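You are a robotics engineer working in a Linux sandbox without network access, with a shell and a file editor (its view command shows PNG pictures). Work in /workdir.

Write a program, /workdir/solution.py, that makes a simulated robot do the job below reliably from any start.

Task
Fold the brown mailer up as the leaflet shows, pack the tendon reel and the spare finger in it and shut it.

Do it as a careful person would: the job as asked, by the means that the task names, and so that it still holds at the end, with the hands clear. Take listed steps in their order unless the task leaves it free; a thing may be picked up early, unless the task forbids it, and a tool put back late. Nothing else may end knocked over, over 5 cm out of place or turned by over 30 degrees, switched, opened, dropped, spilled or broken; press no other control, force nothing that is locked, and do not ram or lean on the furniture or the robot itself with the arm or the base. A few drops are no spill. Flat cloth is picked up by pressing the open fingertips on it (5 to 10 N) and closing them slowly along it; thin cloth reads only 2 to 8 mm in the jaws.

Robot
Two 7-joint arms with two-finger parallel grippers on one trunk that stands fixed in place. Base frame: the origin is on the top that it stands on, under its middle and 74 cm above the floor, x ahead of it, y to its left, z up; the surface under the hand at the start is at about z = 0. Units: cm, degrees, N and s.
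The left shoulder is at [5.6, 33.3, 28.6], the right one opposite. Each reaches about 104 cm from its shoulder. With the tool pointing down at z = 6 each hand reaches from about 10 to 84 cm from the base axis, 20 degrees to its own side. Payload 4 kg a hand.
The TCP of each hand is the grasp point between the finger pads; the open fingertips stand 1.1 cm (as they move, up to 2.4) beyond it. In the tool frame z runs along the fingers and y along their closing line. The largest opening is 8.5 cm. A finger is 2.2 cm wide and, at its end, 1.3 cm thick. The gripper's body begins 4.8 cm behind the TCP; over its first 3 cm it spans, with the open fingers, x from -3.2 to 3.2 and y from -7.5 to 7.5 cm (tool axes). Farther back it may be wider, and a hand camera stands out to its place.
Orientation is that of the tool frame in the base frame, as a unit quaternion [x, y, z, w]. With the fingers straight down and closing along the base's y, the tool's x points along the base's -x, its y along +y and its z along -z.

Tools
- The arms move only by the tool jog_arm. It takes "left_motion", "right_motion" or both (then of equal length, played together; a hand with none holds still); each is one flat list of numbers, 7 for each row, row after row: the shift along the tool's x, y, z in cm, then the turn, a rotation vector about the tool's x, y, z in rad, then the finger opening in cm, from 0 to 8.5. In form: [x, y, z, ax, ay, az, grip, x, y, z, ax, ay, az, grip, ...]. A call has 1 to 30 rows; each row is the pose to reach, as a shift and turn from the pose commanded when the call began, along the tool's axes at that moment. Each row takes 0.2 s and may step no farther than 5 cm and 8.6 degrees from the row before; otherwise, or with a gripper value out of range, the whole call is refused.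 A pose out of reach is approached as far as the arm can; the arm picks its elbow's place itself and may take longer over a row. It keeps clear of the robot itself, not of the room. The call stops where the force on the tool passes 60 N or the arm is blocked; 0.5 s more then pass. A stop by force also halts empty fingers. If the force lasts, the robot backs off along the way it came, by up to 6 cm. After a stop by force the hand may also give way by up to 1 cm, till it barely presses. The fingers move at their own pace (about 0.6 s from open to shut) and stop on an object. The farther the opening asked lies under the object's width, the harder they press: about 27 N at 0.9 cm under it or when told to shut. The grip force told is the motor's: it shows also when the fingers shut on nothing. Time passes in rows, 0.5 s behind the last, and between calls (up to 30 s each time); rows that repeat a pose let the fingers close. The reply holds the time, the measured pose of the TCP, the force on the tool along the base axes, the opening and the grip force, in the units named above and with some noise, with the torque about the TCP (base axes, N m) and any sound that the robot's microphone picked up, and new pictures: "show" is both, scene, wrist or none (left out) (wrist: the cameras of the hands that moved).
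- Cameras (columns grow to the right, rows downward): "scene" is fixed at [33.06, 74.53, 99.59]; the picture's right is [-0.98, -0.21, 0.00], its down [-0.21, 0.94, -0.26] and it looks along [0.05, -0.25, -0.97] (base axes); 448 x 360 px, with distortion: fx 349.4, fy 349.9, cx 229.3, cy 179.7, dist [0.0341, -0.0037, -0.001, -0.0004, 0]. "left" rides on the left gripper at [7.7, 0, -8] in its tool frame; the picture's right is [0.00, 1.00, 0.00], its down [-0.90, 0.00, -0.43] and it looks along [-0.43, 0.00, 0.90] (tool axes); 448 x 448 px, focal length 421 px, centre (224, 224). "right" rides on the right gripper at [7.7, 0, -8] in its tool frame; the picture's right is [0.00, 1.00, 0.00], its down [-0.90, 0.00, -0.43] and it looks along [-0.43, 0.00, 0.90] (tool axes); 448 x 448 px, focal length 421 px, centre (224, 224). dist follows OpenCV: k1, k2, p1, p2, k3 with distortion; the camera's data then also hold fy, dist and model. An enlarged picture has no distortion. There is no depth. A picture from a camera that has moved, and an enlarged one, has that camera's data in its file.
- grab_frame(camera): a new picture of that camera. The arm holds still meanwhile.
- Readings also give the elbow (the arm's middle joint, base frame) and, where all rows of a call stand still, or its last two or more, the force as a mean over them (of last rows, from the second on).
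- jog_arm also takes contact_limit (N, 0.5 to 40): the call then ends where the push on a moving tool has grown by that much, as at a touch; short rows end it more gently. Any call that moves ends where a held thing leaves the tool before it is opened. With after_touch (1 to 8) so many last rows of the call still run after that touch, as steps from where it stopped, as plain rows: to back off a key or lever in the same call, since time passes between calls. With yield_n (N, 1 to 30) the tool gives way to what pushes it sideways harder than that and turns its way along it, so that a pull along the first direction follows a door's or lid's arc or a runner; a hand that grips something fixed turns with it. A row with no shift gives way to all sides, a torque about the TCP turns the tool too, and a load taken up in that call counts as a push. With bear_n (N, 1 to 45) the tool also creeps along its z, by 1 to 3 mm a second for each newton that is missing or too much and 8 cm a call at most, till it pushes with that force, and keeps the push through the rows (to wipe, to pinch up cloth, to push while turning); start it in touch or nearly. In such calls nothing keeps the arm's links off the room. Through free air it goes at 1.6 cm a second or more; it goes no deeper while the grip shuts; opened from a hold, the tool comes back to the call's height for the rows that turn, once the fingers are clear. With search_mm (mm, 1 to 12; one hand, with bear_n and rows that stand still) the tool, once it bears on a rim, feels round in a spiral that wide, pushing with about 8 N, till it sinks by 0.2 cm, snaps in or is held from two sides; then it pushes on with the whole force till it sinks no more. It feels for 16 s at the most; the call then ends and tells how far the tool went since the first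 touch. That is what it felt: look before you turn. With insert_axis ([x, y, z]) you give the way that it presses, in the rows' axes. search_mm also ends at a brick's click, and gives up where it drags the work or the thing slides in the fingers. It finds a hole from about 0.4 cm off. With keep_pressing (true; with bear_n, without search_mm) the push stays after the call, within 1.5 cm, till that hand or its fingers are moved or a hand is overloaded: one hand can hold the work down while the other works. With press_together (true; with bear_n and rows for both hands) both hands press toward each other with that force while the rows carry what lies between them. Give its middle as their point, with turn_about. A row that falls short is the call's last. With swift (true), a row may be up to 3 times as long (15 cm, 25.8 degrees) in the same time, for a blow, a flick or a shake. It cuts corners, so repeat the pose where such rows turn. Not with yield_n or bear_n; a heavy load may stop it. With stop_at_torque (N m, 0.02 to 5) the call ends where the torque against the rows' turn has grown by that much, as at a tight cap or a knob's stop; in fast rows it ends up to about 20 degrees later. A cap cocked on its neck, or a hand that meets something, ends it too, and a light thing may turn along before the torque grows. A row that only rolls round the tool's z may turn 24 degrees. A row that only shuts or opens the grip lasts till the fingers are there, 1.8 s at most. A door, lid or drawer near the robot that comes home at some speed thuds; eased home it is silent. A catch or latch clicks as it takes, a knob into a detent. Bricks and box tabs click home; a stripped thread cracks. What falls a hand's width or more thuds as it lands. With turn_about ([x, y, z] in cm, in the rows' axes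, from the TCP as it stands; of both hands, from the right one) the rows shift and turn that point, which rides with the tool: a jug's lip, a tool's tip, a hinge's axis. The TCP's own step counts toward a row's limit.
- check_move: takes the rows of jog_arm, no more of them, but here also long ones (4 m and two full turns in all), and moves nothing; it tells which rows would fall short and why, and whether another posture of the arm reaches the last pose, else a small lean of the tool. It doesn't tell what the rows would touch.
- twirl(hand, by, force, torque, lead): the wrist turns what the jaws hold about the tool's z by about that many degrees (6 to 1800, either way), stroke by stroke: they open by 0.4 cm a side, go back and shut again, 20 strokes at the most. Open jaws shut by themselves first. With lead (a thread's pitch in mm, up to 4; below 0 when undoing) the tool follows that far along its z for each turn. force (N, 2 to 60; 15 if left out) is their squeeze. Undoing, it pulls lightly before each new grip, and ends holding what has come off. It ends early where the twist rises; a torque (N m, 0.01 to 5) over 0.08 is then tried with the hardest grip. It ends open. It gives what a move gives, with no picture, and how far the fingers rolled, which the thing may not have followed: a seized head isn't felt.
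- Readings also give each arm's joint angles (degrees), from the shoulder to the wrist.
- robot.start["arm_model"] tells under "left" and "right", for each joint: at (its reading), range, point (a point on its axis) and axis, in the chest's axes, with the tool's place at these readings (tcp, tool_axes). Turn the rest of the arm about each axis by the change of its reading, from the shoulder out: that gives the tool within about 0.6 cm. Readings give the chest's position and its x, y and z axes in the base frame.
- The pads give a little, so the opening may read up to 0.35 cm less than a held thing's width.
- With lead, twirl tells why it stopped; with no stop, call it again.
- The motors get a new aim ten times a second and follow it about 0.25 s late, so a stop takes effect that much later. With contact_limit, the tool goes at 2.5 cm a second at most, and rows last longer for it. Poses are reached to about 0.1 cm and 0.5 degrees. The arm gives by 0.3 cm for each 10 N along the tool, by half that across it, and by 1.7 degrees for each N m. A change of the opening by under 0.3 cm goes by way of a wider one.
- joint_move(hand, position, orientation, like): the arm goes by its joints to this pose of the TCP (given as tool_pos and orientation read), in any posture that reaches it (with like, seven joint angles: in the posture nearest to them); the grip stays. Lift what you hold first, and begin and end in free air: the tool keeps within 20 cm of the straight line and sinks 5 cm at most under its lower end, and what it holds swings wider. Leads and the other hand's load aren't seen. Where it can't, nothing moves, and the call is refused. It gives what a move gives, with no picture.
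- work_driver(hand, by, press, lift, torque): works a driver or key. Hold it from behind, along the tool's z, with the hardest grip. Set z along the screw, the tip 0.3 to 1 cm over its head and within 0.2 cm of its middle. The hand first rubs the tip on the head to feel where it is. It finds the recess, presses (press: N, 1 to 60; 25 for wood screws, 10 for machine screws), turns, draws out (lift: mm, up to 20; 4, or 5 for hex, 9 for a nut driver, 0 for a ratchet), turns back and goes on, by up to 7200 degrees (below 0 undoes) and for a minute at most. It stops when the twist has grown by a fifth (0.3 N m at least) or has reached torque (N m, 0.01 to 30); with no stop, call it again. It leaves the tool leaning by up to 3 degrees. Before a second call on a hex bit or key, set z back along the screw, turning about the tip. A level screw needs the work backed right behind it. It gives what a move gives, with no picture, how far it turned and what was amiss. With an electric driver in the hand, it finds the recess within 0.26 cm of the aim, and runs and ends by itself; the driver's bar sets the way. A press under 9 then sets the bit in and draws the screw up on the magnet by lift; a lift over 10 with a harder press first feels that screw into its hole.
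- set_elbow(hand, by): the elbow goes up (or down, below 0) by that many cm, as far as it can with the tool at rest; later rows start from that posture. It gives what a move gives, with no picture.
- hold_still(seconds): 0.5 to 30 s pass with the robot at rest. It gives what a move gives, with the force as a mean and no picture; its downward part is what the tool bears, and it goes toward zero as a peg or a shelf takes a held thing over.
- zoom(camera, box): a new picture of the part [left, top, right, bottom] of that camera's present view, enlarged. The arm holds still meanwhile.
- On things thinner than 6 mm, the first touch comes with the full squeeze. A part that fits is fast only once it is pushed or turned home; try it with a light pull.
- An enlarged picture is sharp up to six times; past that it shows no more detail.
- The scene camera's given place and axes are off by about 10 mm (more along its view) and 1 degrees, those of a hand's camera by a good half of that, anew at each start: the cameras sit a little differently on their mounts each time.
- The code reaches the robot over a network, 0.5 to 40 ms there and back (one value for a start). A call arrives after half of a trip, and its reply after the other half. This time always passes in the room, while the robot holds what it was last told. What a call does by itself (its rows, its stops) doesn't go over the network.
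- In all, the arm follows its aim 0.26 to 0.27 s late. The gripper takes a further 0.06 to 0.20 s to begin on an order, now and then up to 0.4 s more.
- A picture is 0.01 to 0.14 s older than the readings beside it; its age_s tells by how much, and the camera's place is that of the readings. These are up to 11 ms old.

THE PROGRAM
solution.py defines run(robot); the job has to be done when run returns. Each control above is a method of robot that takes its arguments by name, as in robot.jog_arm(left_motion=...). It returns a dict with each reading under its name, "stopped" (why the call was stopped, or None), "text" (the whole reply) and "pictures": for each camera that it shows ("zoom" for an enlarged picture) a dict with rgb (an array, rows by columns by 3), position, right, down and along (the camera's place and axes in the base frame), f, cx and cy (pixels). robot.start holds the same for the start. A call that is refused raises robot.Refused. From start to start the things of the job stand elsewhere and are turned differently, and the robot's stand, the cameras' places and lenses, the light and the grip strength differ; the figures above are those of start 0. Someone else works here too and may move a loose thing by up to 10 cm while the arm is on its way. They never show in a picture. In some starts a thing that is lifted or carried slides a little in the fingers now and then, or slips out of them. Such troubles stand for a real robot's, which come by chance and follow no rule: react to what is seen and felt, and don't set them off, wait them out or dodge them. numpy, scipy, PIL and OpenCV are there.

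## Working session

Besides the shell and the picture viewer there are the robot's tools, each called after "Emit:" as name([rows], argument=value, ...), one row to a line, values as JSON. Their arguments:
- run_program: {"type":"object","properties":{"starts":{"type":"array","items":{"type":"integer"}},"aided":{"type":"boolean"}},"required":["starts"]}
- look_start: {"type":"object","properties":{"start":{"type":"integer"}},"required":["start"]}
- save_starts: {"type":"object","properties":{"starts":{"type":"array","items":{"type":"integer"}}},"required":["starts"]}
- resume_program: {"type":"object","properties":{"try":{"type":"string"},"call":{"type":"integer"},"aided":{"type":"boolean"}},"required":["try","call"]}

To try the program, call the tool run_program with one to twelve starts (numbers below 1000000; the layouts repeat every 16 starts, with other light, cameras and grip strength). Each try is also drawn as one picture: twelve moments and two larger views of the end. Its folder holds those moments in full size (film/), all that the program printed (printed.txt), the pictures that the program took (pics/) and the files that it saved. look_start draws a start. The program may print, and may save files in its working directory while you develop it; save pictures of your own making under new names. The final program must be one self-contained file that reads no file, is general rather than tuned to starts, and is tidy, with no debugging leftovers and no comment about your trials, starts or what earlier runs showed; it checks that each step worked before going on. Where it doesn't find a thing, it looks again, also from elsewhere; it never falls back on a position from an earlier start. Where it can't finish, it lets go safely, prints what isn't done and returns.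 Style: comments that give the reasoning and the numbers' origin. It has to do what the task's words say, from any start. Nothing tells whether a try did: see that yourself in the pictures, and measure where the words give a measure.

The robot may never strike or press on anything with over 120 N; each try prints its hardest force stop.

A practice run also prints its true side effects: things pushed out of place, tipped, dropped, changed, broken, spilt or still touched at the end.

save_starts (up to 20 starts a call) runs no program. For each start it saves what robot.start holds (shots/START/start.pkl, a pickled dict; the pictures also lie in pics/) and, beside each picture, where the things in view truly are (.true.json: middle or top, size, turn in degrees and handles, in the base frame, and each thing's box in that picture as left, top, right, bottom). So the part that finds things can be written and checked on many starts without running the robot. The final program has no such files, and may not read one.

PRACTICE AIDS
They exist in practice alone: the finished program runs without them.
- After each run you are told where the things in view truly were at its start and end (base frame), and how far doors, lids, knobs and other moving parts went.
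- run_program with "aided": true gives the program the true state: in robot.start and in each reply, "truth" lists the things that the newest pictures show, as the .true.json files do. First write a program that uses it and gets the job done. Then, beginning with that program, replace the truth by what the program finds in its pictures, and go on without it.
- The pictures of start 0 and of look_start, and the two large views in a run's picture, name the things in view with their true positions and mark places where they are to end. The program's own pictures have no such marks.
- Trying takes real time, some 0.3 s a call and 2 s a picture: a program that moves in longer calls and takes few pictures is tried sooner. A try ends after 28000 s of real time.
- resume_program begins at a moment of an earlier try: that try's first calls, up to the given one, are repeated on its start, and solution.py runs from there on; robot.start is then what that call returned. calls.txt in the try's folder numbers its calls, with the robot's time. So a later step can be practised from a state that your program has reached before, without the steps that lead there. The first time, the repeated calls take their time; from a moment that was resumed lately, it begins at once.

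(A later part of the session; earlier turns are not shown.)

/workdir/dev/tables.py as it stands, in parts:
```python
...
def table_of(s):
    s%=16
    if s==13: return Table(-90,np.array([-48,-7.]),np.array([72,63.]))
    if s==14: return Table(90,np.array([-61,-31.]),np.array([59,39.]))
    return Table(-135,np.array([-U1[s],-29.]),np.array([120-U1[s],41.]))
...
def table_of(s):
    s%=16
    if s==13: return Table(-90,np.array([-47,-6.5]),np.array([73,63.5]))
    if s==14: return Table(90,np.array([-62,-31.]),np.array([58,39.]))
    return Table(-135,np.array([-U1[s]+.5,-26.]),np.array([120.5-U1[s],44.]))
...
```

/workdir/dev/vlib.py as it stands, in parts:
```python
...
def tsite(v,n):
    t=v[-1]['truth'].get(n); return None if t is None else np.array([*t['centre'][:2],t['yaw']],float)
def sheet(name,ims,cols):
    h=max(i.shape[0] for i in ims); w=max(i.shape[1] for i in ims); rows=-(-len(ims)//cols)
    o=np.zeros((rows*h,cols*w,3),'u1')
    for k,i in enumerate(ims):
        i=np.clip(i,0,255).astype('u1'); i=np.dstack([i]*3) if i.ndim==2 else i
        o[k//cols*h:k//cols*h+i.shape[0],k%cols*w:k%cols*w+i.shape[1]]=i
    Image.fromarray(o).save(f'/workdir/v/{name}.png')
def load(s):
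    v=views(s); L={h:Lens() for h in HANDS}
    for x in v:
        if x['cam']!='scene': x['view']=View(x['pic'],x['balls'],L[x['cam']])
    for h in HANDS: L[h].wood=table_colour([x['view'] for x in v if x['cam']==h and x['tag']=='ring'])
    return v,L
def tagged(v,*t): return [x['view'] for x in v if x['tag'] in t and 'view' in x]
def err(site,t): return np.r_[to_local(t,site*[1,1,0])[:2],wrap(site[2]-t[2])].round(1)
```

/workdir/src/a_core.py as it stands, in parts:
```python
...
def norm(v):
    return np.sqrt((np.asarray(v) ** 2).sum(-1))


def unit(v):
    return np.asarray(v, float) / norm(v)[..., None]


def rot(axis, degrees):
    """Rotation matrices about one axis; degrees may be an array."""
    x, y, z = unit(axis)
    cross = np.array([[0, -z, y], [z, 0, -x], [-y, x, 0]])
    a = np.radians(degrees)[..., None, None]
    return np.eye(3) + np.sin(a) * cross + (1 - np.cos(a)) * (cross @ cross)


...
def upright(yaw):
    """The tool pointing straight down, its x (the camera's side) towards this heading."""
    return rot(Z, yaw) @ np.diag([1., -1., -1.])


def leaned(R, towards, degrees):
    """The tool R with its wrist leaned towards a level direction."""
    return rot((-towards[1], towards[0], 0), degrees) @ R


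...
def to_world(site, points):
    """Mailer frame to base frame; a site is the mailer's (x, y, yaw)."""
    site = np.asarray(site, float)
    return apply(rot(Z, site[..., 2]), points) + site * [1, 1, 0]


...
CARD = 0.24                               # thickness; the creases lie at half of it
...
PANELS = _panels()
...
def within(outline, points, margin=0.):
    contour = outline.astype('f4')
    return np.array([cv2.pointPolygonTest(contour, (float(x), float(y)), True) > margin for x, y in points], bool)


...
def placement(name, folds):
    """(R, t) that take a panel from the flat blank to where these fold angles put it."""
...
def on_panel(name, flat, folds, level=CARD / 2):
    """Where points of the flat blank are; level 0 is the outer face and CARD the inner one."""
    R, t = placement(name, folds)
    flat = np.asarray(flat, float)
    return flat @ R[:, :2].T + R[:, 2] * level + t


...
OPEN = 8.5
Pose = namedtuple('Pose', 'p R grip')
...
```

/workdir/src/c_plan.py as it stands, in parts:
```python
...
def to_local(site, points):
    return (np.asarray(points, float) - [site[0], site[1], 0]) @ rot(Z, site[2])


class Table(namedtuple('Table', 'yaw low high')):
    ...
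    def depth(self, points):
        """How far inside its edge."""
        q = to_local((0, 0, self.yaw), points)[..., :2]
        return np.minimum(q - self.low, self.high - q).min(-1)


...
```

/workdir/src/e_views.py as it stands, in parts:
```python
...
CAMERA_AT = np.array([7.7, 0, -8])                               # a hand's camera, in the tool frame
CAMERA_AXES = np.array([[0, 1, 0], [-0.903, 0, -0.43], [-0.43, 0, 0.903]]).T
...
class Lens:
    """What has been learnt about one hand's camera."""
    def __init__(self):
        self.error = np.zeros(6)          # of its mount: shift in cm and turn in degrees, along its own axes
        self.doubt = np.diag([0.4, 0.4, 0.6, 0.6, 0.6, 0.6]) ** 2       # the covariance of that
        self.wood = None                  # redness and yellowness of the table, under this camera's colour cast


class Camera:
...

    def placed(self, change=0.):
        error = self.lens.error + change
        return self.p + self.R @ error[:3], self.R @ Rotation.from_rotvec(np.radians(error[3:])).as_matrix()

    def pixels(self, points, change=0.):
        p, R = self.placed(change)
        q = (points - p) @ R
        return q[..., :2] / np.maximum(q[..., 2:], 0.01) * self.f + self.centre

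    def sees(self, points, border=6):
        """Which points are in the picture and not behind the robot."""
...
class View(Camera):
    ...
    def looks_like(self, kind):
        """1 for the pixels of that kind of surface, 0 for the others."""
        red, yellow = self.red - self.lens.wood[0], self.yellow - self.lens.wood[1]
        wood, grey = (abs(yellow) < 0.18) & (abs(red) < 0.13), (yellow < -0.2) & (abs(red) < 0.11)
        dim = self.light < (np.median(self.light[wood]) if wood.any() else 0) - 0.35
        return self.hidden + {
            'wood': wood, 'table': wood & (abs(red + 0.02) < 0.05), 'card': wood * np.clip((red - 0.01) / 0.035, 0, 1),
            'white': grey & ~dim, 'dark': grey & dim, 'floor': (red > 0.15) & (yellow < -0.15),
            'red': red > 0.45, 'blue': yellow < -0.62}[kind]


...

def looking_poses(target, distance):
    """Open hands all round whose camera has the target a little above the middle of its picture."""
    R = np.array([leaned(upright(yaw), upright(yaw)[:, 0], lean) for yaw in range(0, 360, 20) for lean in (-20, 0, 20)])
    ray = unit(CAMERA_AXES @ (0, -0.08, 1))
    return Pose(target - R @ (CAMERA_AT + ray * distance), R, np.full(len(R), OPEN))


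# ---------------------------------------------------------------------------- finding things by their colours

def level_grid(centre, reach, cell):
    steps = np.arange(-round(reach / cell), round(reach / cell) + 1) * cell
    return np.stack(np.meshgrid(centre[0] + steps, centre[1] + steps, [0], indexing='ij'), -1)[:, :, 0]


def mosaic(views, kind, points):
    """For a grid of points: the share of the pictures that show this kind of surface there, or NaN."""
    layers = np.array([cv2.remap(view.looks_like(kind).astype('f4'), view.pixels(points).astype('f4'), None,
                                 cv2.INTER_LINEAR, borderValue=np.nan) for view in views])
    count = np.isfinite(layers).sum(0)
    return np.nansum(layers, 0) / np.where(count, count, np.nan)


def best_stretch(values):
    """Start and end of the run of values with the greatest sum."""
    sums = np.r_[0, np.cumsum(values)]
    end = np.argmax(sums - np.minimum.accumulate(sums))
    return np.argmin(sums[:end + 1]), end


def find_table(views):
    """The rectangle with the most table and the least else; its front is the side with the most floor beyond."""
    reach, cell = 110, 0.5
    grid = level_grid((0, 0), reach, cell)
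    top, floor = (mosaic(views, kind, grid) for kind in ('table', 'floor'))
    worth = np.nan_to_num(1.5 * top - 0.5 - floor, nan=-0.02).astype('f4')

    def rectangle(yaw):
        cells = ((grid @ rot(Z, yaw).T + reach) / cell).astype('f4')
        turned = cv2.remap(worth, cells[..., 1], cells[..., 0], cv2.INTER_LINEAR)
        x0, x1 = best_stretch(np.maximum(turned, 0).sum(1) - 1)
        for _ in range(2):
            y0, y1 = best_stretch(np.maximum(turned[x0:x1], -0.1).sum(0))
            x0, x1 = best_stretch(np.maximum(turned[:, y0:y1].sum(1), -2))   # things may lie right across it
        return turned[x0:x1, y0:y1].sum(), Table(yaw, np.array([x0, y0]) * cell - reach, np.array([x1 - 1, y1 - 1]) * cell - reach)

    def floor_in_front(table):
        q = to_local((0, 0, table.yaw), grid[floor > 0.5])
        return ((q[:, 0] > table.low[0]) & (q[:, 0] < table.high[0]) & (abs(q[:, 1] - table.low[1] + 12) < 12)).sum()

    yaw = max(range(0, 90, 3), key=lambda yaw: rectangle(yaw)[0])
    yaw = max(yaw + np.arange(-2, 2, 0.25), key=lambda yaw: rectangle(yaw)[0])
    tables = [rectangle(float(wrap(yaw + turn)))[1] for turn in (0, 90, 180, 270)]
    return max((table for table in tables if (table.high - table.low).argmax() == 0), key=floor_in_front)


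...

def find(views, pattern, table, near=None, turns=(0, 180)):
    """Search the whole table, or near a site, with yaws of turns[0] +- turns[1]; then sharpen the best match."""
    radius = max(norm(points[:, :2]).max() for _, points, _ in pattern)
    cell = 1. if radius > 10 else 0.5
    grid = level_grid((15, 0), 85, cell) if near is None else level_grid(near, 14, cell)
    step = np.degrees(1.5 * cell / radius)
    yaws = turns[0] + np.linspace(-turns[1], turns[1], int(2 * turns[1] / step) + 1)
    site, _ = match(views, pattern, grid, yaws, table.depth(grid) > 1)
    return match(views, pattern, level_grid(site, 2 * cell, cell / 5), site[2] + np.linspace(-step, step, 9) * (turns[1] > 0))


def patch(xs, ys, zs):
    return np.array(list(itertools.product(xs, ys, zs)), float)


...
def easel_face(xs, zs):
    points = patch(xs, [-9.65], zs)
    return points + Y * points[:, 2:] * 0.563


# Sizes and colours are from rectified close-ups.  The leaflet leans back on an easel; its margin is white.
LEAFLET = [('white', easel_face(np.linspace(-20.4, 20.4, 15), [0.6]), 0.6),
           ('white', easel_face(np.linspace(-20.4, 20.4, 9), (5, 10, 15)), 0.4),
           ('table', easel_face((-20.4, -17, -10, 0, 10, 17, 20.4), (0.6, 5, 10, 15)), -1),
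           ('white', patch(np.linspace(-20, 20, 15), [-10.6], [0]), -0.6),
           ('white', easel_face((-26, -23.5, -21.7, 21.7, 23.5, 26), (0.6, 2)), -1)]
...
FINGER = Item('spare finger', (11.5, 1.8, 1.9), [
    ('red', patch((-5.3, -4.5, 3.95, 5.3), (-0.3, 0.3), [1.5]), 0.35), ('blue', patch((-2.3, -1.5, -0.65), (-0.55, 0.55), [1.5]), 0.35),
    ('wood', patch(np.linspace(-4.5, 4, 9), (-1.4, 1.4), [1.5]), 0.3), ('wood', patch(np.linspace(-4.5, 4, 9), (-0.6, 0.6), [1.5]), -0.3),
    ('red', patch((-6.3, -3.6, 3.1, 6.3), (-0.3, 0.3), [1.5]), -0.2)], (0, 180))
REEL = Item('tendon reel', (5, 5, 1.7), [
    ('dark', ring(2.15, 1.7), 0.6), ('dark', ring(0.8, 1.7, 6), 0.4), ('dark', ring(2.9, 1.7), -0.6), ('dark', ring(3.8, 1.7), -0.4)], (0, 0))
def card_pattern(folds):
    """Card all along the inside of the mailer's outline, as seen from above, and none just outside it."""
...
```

```bash
cd /workdir && python - <<'E'
p='/workdir/src/e_views.py'; s=open(p).read()
s=s.replace("        self.doubt = np.diag([0.4, 0.4, 0.6, 0.6, 0.6, 0.6]) ** 2       # the covariance of that\n","")
a=s.index("def looking_poses"); b=s.index("# ---------------------------------------------------------------------------- finding things")
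s=s[:a]+'''def looking_poses(target, distance):
    """Open hands all round whose camera has the target a little above the middle of its picture."""
    ray = unit(CAMERA_AXES @ (0, -0.08, 1))
    leans = [(0, 0)] + list(itertools.product(range(0, 360, 45), (20, 38)))
    R = np.array([leaned(upright(yaw), rot(Z, towards) @ X, lean) for yaw in range(0, 360, 30) for towards, lean in leans])
    R = R[(R @ ray)[:, 2] < -0.7]                                 # no flatter than 45 degrees
    return Pose(target - R @ (CAMERA_AT + ray * distance), R, np.full(len(R), OPEN))


'''+s[b:]
s+='''

# ---------------------------------------------------------------------------- fitting the card's edges

def _edges(name):
    """Points along a panel's outline and the way it runs there, without the creases of its flaps."""
    outline = PANELS[name].outline
    points, ways = [], []
    for a, b in zip(outline, np.roll(outline, -1, 0)):
        count = round(norm(b - a) / 0.7)
        points += [a + (b - a) * (k + 0.5) / count for k in range(count)]
        ways += [unit(b - a)] * count
    points, free = np.array(points), np.ones(len(points), bool)
    for flap in PANELS.values():
        if flap.parent == name:
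            free &= ~within(flap.outline, points + 0.2 * flap.out[:2])
    return points[free], np.array(ways)[free]


EDGES = {name: _edges(name) for name in PANELS}


def card_edges(folds, names=PANELS):
    """Points on the card's edges, a second set a little further along them, and which of them can show.

    A crease shows as an edge only once it is bent.
    """
    parts = []
    for name in names:
        panel, (points, ways) = PANELS[name], EDGES[name]
        shows = (abs(points @ panel.out[:2] - panel.crease) > 0.01) | (abs(folds.get(name, 0)) > 35)
        parts.append((on_panel(name, points, folds), on_panel(name, points + 0.1 * ways, folds), shows))
    return map(np.concatenate, zip(*parts))


def in_sight(camera, site, folds, points):
    """Which points (mailer frame) the camera sees, past the robot and the card itself."""
    eye, seen = to_local(site, camera.p), camera.sees(to_world(site, points))
    for name, panel in PANELS.items():
        R, t = placement(name, folds)
        origin, rays = (eye - t) @ R - Z * CARD / 2, (points - eye) @ R
        share = -origin[2] / np.where(abs(rays[:, 2]) > 1e-9, rays[:, 2], 1e-9)
        hits = origin[:2] + rays[:, :2] * share[:, None]
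        sides = unit(np.roll(panel.outline, -1, 0) - panel.outline) @ [[0, 1], [-1, 0]]
        beyond = hits @ sides.T - (panel.outline * sides).sum(1)              # every panel is convex
        inside = (beyond > -0.2).all(1) | (beyond < 0.2).all(1)
        seen &= ~(inside & (share > 0) & ((1 - share) * norm(rays) > 0.5))
    return seen


def edge_profiles(view, points, further, reach):
    """How much of an edge (0 to 1) there is at each pixel across these edges, and the way across."""
    pixels = view.pixels(points)
    along = unit(view.pixels(further) - pixels)
    across = along @ [[0, 1], [-1, 0]]
    spots = (pixels[:, None, None] + across[:, None, None] * np.arange(-reach - 1, reach + 2)[:, None, None]
             + along[:, None, None] * np.array([-3, 0, 3])[:, None]).astype('f4').reshape(len(points), -1, 2)
    squared = 0
    for image, typical in ((view.light, 0.045), (view.red, 0.016)):           # of a plain edge, over two pixels
        values = cv2.remap(image, spots, None, cv2.INTER_LINEAR, borderMode=cv2.BORDER_REPLICATE).reshape(len(points), -1, 3).mean(2)
        squared += ((values[:, 2:] - values[:, :-2]) / typical) ** 2
    ridge = squared / ndimage.maximum_filter1d(squared + 1e-9, 7, axis=1)     # keeps a strong edge as narrow as a weak one
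    return squared / (1 + squared) * ridge ** 2, across


Fit = namedtuple('Fit', 'site folds share doubt')
MOUNT_DOUBT = np.array([0.4, 0.4, 0.6, 0.6, 0.6, 0.6])            # of a Lens.error, as the robot's data give it


def fit_card(views, site, folds, reach=1.5, calibrate=False):
    """Move the model so that its edges lie on those in the pictures.

    The unknowns are the site, the bent creases' angles and, to calibrate, the cameras' mounts.
    The site is first searched on a grid within `reach`; then all are drawn to the nearest edges,
    with a pull that narrows from round to round.  `share` is that of the model's edges that
    were found, and `doubt` how unsure the site's x and y remain.
    """
    bent = [name for name in PANELS if folds.get(name)]
    lenses = list(dict.fromkeys(view.lens for view in views)) if calibrate else []
    doubts = np.concatenate([[3, 3, 6], [5.] * len(bent), *[MOUNT_DOUBT] * len(lenses)])
    first = np.concatenate([site, [folds[name] for name in bent], *[np.zeros(6)] * len(lenses)])
    values, offsets = first.copy(), np.arange(-45, 46)

    def state(values):
        for lens, error in zip(lenses, values[3 + len(bent):].reshape(-1, 6)):
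            lens.error = error
        return values[:3], {**folds, **dict(zip(bent, values[3:]))}

    def measure():
        """Edge profiles, and by how many pixels each unknown moves each edge across itself."""
        moved = []
        for step in np.eye(len(values)) * 0.05:
            site, now = state(values + step)
            points = to_world(site, next(card_edges(now)))
            moved.append([view.pixels(points) for view in views])
        site, now = state(values)
        points, further, shows = card_edges(now)
        profiles, slopes = [np.zeros((0, len(offsets)))], [np.zeros((0, len(values)))]
        for view, there in zip(views, np.swapaxes(moved, 0, 1)):
            seen = shows & in_sight(view, site, now, points)
            if seen.any():
                here, ahead = to_world(site, points[seen]), to_world(site, further[seen])
                profile, across = edge_profiles(view, here, ahead, offsets[-1])
                profiles.append(profile)
                slopes.append(((there[:, seen] - view.pixels(here)) * across).sum(-1).T / 0.05)
        return np.concatenate(profiles), np.concatenate(slopes)

    profiles, slopes = measure()
    if len(profiles) < 20:
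        return Fit(site, folds, 0., 9.)
    # Edges that hang on unsure angles count for little in the search: their profiles are smeared.
    smear = np.hypot(norm(slopes[:, 3:] * doubts[3:]), 2)
    blurred = np.array([ndimage.gaussian_filter1d(row - row.mean(), width, mode='constant') for row, width in zip(profiles, smear)])
    steps = np.arange(-reach, reach + 0.1, 0.25)
    grid = np.array(list(itertools.product(steps, steps, steps[::2] * 3)))
    index = np.clip((grid @ slopes[:, :3].T).round().astype(int) - offsets[0], 0, len(offsets) - 1)
    values[:3] += grid[blurred[np.arange(len(blurred)), index].sum(1).argmax()]

    for widths in ((1, 0.8, 0.6), (0.45, 0.3, 0.2), (0.1, 0.05, 0, 0)):
        (profiles, slopes), change = measure(), np.zeros(len(values))
        for width in np.repeat(widths, 3):
            spread = np.hypot(width * norm(slopes[:, 3:] * doubts[3:]), 1.5 + 2 * width)
            pull = profiles ** 2 * np.exp(-0.5 * ((offsets - (slopes @ change)[:, None]) / spread[:, None]) ** 2)
            found = pull.sum(1) / (pull.sum(1) + 0.15)
            # Neighbouring points err alike, so that each is worth a tenth of a measurement.
            weighted = slopes.T * found / spread ** 2 * 0.1
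            covariance = np.linalg.inv(weighted @ slopes + np.diag(doubts ** -2.))
            change = covariance @ (weighted @ (pull @ offsets / (pull.sum(1) + 1e-9)) + (first - values) / doubts ** 2)
        values += change
    return Fit(*state(values), float((found > 0.5).mean()), float(np.sqrt(np.linalg.eigvalsh(covariance[:2, :2]).max())))
'''
s=s.replace('''    def placed(self, change=0.):
        error = self.lens.error + change
''','''    def placed(self):
        error = self.lens.error
''').replace('''    def pixels(self, points, change=0.):
        p, R = self.placed(change)''','''    def pixels(self, points):
        p, R = self.placed()''')
open(p,'w').write(s)
E
cat >> dev/vlib.py <<'E'
def overlay(view,site,folds,scale=2):
    im=cv2.resize(view.rgb,None,fx=scale,fy=scale,interpolation=cv2.INTER_CUBIC); P,_,sh=card_edges(folds); ok=sh&in_sight(view,site,folds,P)
    for u in view.pixels(to_world(site,P[ok])): cv2.circle(im,tuple(((u+.5)*scale-.5).round().astype(int)),1,(0,255,255),-1)
    return im
E
cat > /tmp/a.py <<'E'
exec(open('/workdir/dev/vlib.py').read())
for s in map(int,sys.argv[1:]):
    v,L=load(s); t=tsite(v,'brown mailer'); t0=time.time()
    f=fit_card(tagged(v,'ring','blank'),t+[.6,-.5,2],{},calibrate=True)
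    out=f'{s:2d} {np.r_[to_local(t,f.site*[1,1,0])[:2],f.site[2]-t[2]]} sh {f.share:.2f} d {f.doubt:.2f} {time.time()-t0:.1f}s L{L["left"].error} R{L["right"].error} |'
    for c in tagged(v,'blank')[:1]+tagged(v,'spare finger'):
        g=fit_card([c],t+[-.9,.8,-3],{}); out+=f' {np.r_[to_local(t,g.site*[1,1,0])[:2],g.site[2]-t[2]]} {g.share:.2f} {g.doubt:.2f}'
    print(out,flush=True)
    if s==0: sheet('a',[overlay(c,f.site,{}) for c in tagged(v,'blank')[:2]],2)
E
(OMP_NUM_THREADS=1 python /tmp/a.py 0 1 2 3 4 5 6 7 & OMP_NUM_THREADS=1 python /tmp/a.py 8 9 10 11 12 13 14 15; wait) 2>&1 | sort -n | sed 's/  */ /g'
```

```text
 0 [ 0.05 -0.09 -0.25] sh 0.95 d 0.03 1.2s L[ 0.05 0.48 0.78 -0.07 -0.29 0.6 ] R[ 0.16 0.31 -0.4 0.12 0.26 -0.1 ] | [ 0.11 -0.07 -0.23] 0.97 0.09 [-0.05 -0.01 -0.23] 0.96 0.17
 1 [ 0.07 -0.01 -0.16] sh 0.98 d 0.03 1.2s L[-0.33 0.47 -0.12 -0.17 0.22 -0.27] R[-0.04 0.07 -0.41 0.25 -0.07 0.85] | [ 0.19 0.01 -0.05] 0.99 0.09 [-0.04 0.1 0.02] 1.00 0.25
 2 [0.21 0. 0. ] sh 0.96 d 0.03 1.3s L[-0.09 -0.12 0.58 -0.15 0.31 0.25] R[ 0.19 0.4 1.01 0.21 0.38 -0.31] | [ 0.21 -0.02 -0.01] 0.97 0.09 [ 0.03 0.1 -0.19] 0.95 0.14
 3 [ 0.1 -0.08 0.44] sh 0.97 d 0.03 1.3s L[-0.29 -0.18 0.83 0.38 0.05 -0.18] R[ 0.1 -0.17 -0.19 0.5 0.14 -0.2 ] | [ 0.14 -0.1 0.52] 0.98 0.08 [0.07 0.1 0.73] 1.00 0.10
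 4 [0.18 0.24 0.21] sh 0.98 d 0.03 1.3s L[ 0.17 0.24 0.27 -0.44 0.14 -0.03] R[ 0.31 -0.29 -0.93 0.54 0.57 0.46] | [0.3 0.27 0.09] 0.99 0.08 [0.25 0.04 0.2 ] 1.00 0.16
 5 [-0.12 0.1 0.26] sh 0.98 d 0.03 1.2s L[0.23 0.31 0.14 0.04 0.35 0.77] R[ 0.08 -0.13 -1.01 0.74 -0.1 0.06] | [-0.04 0.14 0.27] 0.99 0.07 [-0.1 -0. 0.34] 0.96 0.20
 6 [ 0.11 0.05 -0.27] sh 0.96 d 0.03 1.2s L[ 0.16 0.02 1.04 0.42 -0.14 -0.86] R[ 0.17 -0.13 -1.12 0.26 -0.07 -0.01] | [ 0.09 0.06 -0.31] 0.98 0.07 [-0.1 -0.04 -0.43] 1.00 0.27
 7 [ 0.07 -0. -0.07] sh 0.98 d 0.03 1.2s L[ 0.41 -0.03 0.32 0.01 0.12 0.26] R[-0.3 0.44 -0.12 -0.33 -0.52 -1.2 ] | [ 0.12 -0.01 -0.13] 0.98 0.08 [ 0.07 -0.14 -0.52] 1.00 0.25
 8 [0.01 0.09 0.08] sh 0.94 d 0.03 1.0s L[ 0.23 0.36 -1.54 -0.16 0.95 0.55] R[ 0.11 0.55 0.45 0.43 0.35 -0.15] | [0.07 0.13 0.14] 0.93 0.09 [-0.04 0.27 0.4 ] 0.98 0.16
 9 [0.02 0.11 0.35] sh 0.99 d 0.03 1.2s L[-0.15 0.01 1.27 0.07 -0.16 0.4 ] R[ 0.17 -0.01 1.45 0.33 0.82 0.06] | [0.08 0.09 0.4 ] 0.99 0.08 [0.02 0.09 0.43] 0.99 0.13
10 [-0.05 0.09 -0.09] sh 0.98 d 0.04 1.0s L[ 0.06 0.39 -0.48 -0.2 0.3 -0.1 ] R[ 0.05 -0.13 -0.33 0.26 -0.02 -0.2 ] | [-0.1 0.12 -0.07] 0.97 0.08 [-0.13 -0.03 -0.34] 1.00 0.34
11 [-0.05 0.01 0.62] sh 0.98 d 0.03 1.1s L[ 0.07 -0.23 -0.05 0.29 0.1 -0.22] R[ 0.18 0.15 0.54 0.22 0.18 -0.49] | [-0.05 -0.01 0.67] 0.99 0.06 [-0.29 0.07 0.32] 0.98 0.24
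12 [-0.01 0.25 0.27] sh 0.99 d 0.03 1.1s L[ 0.47 0.02 0.29 -0.64 0.05 -0.02] R[ 0.16 -0.59 -0.13 0.48 0.2 0.48] | [0.01 0.25 0.27] 0.98 0.07 [-0.1 0.1 0.41] 1.00 0.20
13 [ 0.02 0.08 -0.56] sh 0.99 d 0.04 1.1s L[ 0. 0.28 -0.58 0. -0.28 -0.63] R[-0.13 0.18 -0.1 -0.22 -0.4 0.4 ] | [ 0.14 0.12 -0.5 ] 0.98 0.10 [ 0.06 -0.08 -0.35] 1.00 0.32
14 [ 0.02 -0.07 0.17] sh 0.95 d 0.03 1.0s L[ 0.3 0.06 0.33 -0.57 0.53 -0.32] R[-0.12 0.2 -0.82 -0.13 0.2 -0.46] | [ 0.02 -0.08 0.02] 0.97 0.08 [ 0.93 0.76 -3. ] 0.00 9.00
15 [0.17 0.14 0.46] sh 0.98 d 0.03 1.5s L[-0.2 -0.14 0.63 -0.38 -0.14 -0.33] R[0.21 0.4 0.8 0.04 0.43 0.27] | [0.21 0.11 0.53] 0.98 0.09 [0.04 0.07 0.31] 1.00 0.14
```

View /workdir/v/a.png

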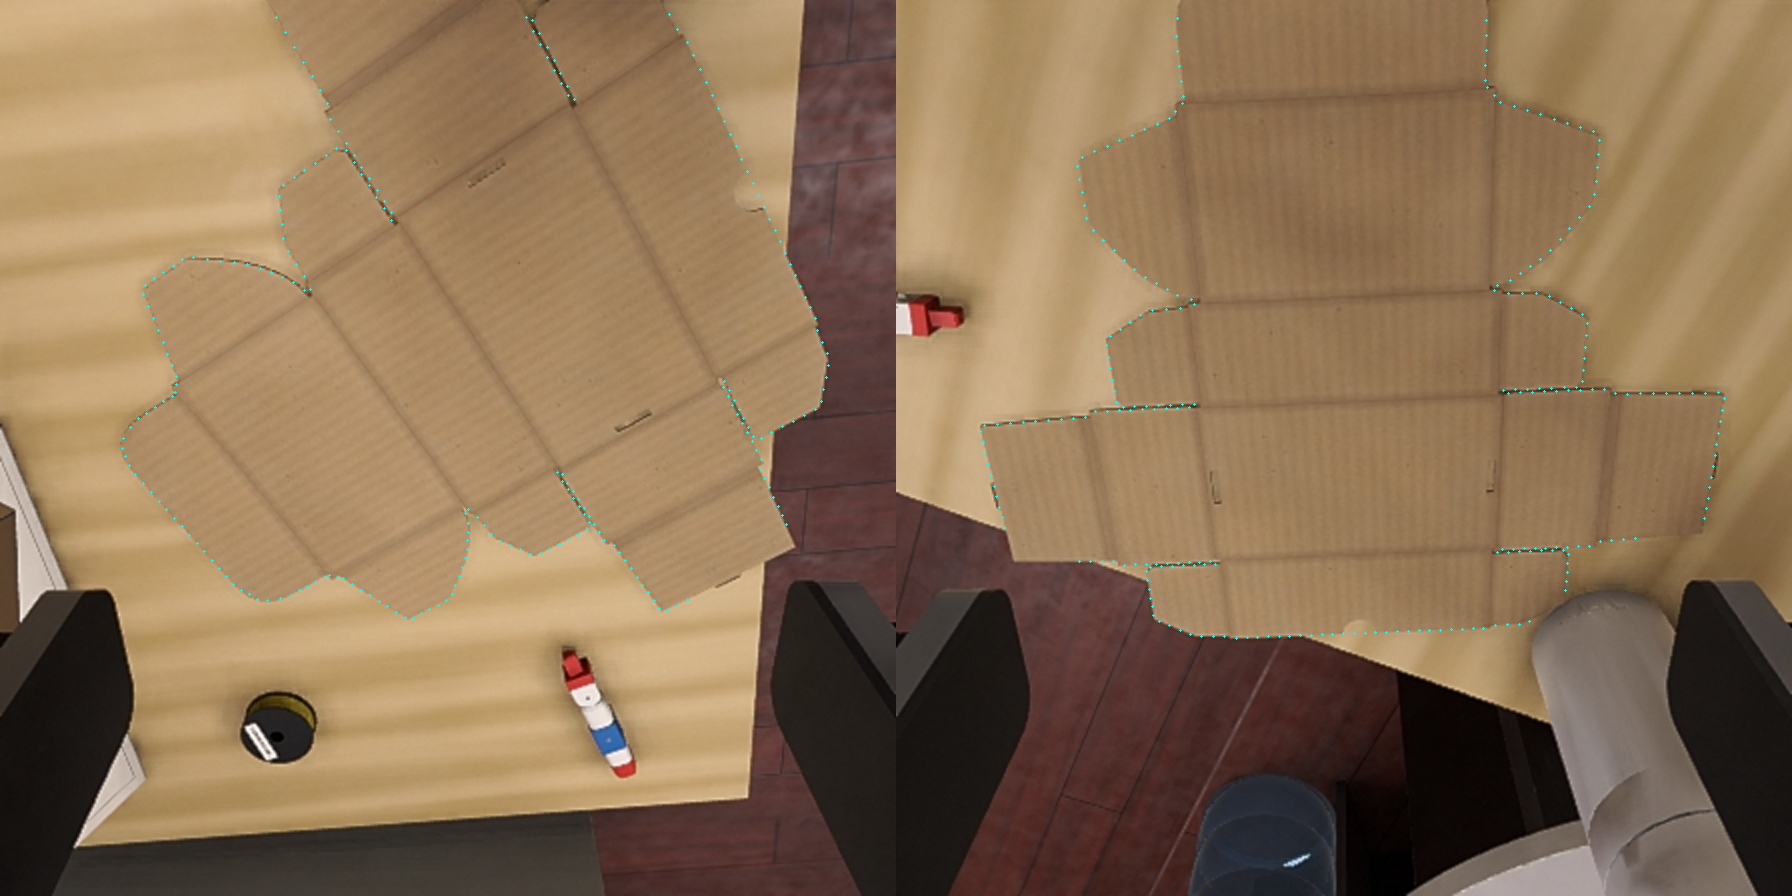

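```bash
cd /workdir && python - <<'E'
p='/workdir/src/e_views.py'; s=open(p).read()
a=s.index('def find_table'); b=s.index('    def rectangle')
s=s[:a]+'''def find_table(views, blank):
    """The rectangle with the most table and the least else; its front is the side with the most floor beyond."""
    reach, cell = 110, 0.5
    grid = level_grid((0, 0), reach, cell)
    top, white, floor = (mosaic(views, kind, grid) for kind in ('table', 'white', 'floor'))
    worth = np.nan_to_num(1.5 * top + 0.4 * white - floor - 0.5, nan=-0.02).astype('f4')     # the leaflet stands on it
    worth[(norm(grid - to_world(blank, 5 * Y)) < 24) & ~(floor > 0.1)] = 0.3

'''+s[b:]
a=s.index('        x0, x1 = best_stretch(np.maximum(turned, 0)'); b=s.index('        return turned[x0')
s=s[:a]+'''        x0, x1 = best_stretch(np.maximum(turned, 0).sum(1) - 1)
        for _ in range(2):
            y0, y1 = best_stretch(turned[x0:x1].sum(0))
            x0, x1 = best_stretch(turned[:, y0:y1].sum(1))
'''+s[b:]
s=s.replace("'table': wood & (abs(red + 0.02) < 0.05)","'table': wood & (abs(red + 0.015) < 0.05)")
s=s.replace("def find(views, pattern, table, near=None, turns=(0, 180)):","def find(views, pattern, table=None, near=None, turns=(0, 180)):")
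s=s.replace("table.depth(grid) > 1)","table is None or table.depth(grid) > 1)")
s=s.replace('''    return max((table for table in tables if (table.high - table.low).argmax() == 0), key=floor_in_front)''','''    return max(sorted(tables, key=lambda table: table.high[1] - table.low[1])[:2], key=floor_in_front)''')
a=s.index('LEAFLET = ['); b=s.index('Item = ')
s=s[:a]+'''LEAFLET = [('white', easel_face(np.linspace(-20.3, 20.3, 15), [0.6]), 0.5),
           ('white', easel_face(np.linspace(-20, 20, 13), (3, 7, 11, 15)), 0.5),
           ('table', easel_face((-20, -17, -10, 0, 10, 17, 20), (0.6, 3, 7, 11)), -0.7),
           ('white', patch(np.linspace(-20, 20, 15), (-10.6, -12.5), [0]), -0.7),
           ('white', easel_face((-26, -23.5, -22, 22, 23.5, 26), (0.6, 3)), -0.7)]
'''+s[b:]
open(p,'w').write(s)
E
cat > /tmp/a.py <<'E'
exec(open('/workdir/dev/vlib.py').read())
for s in map(int,sys.argv[1:]):
    v,L=load(s); R=tagged(v,'ring'); site,fit=find(R,card_pattern({})); f=fit_card(R,site,{},calibrate=True); T=find_table(R,f.site); T0=table_of(s)
    out=f'{s:2d} {fit:.2f} {err(f.site,tsite(v,"brown mailer"))} T {T.yaw-T0.yaw:.1f} {(T.low-T0.low).round()} {(T.high-T0.high).round()}'
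    for n,pat,turns in(('leaflet',LEAFLET,(T.yaw,25)),('spare finger',FINGER.pattern,FINGER.turns),('tendon reel',REEL.pattern,REEL.turns)):
        site,fit=find(R,pat,T,None,turns); out+=f' | {n[-4:]} {err(site,tsite(v,n))[:2+(turns[1]>0)]} {fit:.2f}'
        if n!='leaflet':
            site,fit=find(tagged(v,n),pat,T,site+[5,-6,0],turns); out+=f' {err(site,tsite(v,n))[:2+(turns[1]>0)]} {fit:.2f}'
    print(out,flush=True)
E
(OMP_NUM_THREADS=1 python /tmp/a.py 0 1 2 3 4 5 6 7 & OMP_NUM_THREADS=1 python /tmp/a.py 8 9 10 11 12 13 14 15; wait) 2>&1 | sort -n | sed 's/  */ /g'
```

```text
 0 0.78 [ 0. -0.1 -0.2] T 0.5 [-2. 0.] [ 0. -0.] | flet [-0.2 -0.1 -0.9] 0.73 | nger [-0. -0.2 0. ] 0.94 [ 0. 0. -1.7] 1.00 | reel [-0.5 0.4] 0.55 [0.1 0.2] 0.97
 1 0.91 [ 0. -0. -0.2] T 0.0 [-1. 0.] [ 0. -0.] | flet [ 0.2 -0.1 -0.5] 0.85 | nger [ 0.2 0.3 -0.1] 0.98 [-0.1 -0. -1.8] 1.00 | reel [-0.1 0.1] 0.87 [ 0.1 -0.1] 0.95
 2 0.92 [ 0.2 0. -0.1] T 0.0 [-0. 0.] [ 0. -0.] | flet [0.1 0.1 0.7] 0.87 | nger [ 0.1 -0.4 -1.1] 0.90 [ 0. 0. -1.1] 1.00 | reel [0.1 0.4] 0.71 [0.2 0.1] 0.96
 3 0.91 [ 0.1 -0.1 0.5] T 0.0 [-1. 0.] [ 0. -0.] | flet [-0.2 0.3 -0.8] 0.83 | nger [ 0.1 0.3 -0.3] 0.95 [ 0. 0.2 -0.3] 1.00 | reel [0.2 0.1] 0.88 [-0.1 0.2] 0.96
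 4 0.83 [0.1 0.2 0.2] T 0.0 [-2. 0.] [ 0. -0.] | flet [ 0.1 0.1 -0.2] 0.80 | nger [-0.2 -0.1 0.3] 0.95 [-0.4 0.2 -1.4] 1.00 | reel [ 0.3 -0.5] 0.87 [ 0.3 -0.2] 0.96
 5 0.88 [-0.1 0. 0.2] T 0.0 [-1. 0.] [-3. -1.] | flet [-0.2 0.1 0.1] 0.85 | nger [-0.1 0.3 -0. ] 0.95 [ 0.2 0. -0. ] 1.00 | reel [-0.1 0.1] 0.88 [-0. 0.2] 0.96
 6 0.93 [ 0.2 0.1 -0.4] T 0.0 [-1. 0.] [ 1. -0.] | flet [0. 0.3 0.4] 0.84 | nger [ 0.1 -0.1 -2. ] 0.95 [-0.2 -0.1 -2. ] 1.00 | reel [0.2 0.3] 0.76 [-0.1 0. ] 0.97
 7 0.77 [0. 0. 0.] T 0.0 [-1. 0.] [ 0. -0.] | flet [-0.2 0.3 0.5] 0.85 | nger [ 0.1 -0. 0.5] 0.94 [-0.4 0.1 -1.2] 1.00 | reel [-0.1 0.2] 0.84 [0.1 0. ] 0.95
 8 0.67 [-0. -0. 0.1] T 0.0 [-2. -0.] [ 0. -0.] | flet [-0.4 0.2 0.7] 0.85 | nger [-0. 0.1 0.6] 0.95 [ 0. 0. -1.2] 1.00 | reel [-0.1 0.1] 0.62 [0. 0.1] 0.97
 9 0.87 [0. 0.1 0.4] T 0.0 [-1. 0.] [ 0. -0.] | flet [-0.1 -0. 0.7] 0.87 | nger [-0. 0.1 -1.1] 0.95 [-0.2 0. -1.1] 1.00 | reel [0.2 0.1] 0.88 [-0.1 0. ] 0.97
10 0.83 [ 0.1 0.1 -0.1] T 0.2 [-2. 0.] [ 0. -0.] | flet [-0.3 -0. 0.2] 0.80 | nger [-0.1 0.2 -0.5] 0.93 [ 0.2 0.2 -2.2] 1.00 | reel [ 0.1 -0.1] 0.56 [0.2 0.2] 0.92
11 0.83 [-0. 0.1 0.7] T 0.2 [-0. 0.] [-4. -0.] | flet [-0.1 0.3 0.2] 0.88 | nger [-0.1 -0. 0.5] 0.96 [-0.2 0.1 -1.2] 1.00 | reel [-0. -0.2] 0.73 [-0.2 0.2] 0.94
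12 0.79 [0. 0.2 0.3] T 0.0 [-1. 0.] [-14. -1.] | flet [ 0.2 0.3 -0.3] 0.86 | nger [0. 0.2 1.2] 0.96 [ 0.3 -0. -0.6] 1.00 | reel [-0.3 0.2] 0.82 [0.2 0.3] 0.93
13 0.81 [-0. 0. -0.5] T 0.0 [0. 0.] [-16. 0.] | flet [-0.1 0.2 -0.9] 0.86 | nger [ 0.1 -0. 0.1] 0.95 [ 0.1 -0.1 -0.1] 1.00 | reel [0.1 0.2] 0.86 [-0.1 0.1] 0.97
14 0.78 [ 0.1 -0.1 0.2] T 0.0 [0. 0.] [ 1. -0.] | flet [-0.3 0.5 0.5] 0.66 | nger [-0. 0.1 -1.1] 0.98 [ 0.4 0.1 -1.1] 1.00 | reel [0.1 0.1] 0.79 [-0. -0.] 0.97
15 0.91 [0.2 0.1 0.5] T -0.2 [-0. 0.] [ 0. -0.] | flet [-0.4 0.3 -0.5] 0.86 | nger [-0.1 0.4 -0.4] 0.93 [ 0.2 0.1 -0.4] 1.00 | reel [-0. -0.1] 0.88 [-0. -0.2] 0.98
```

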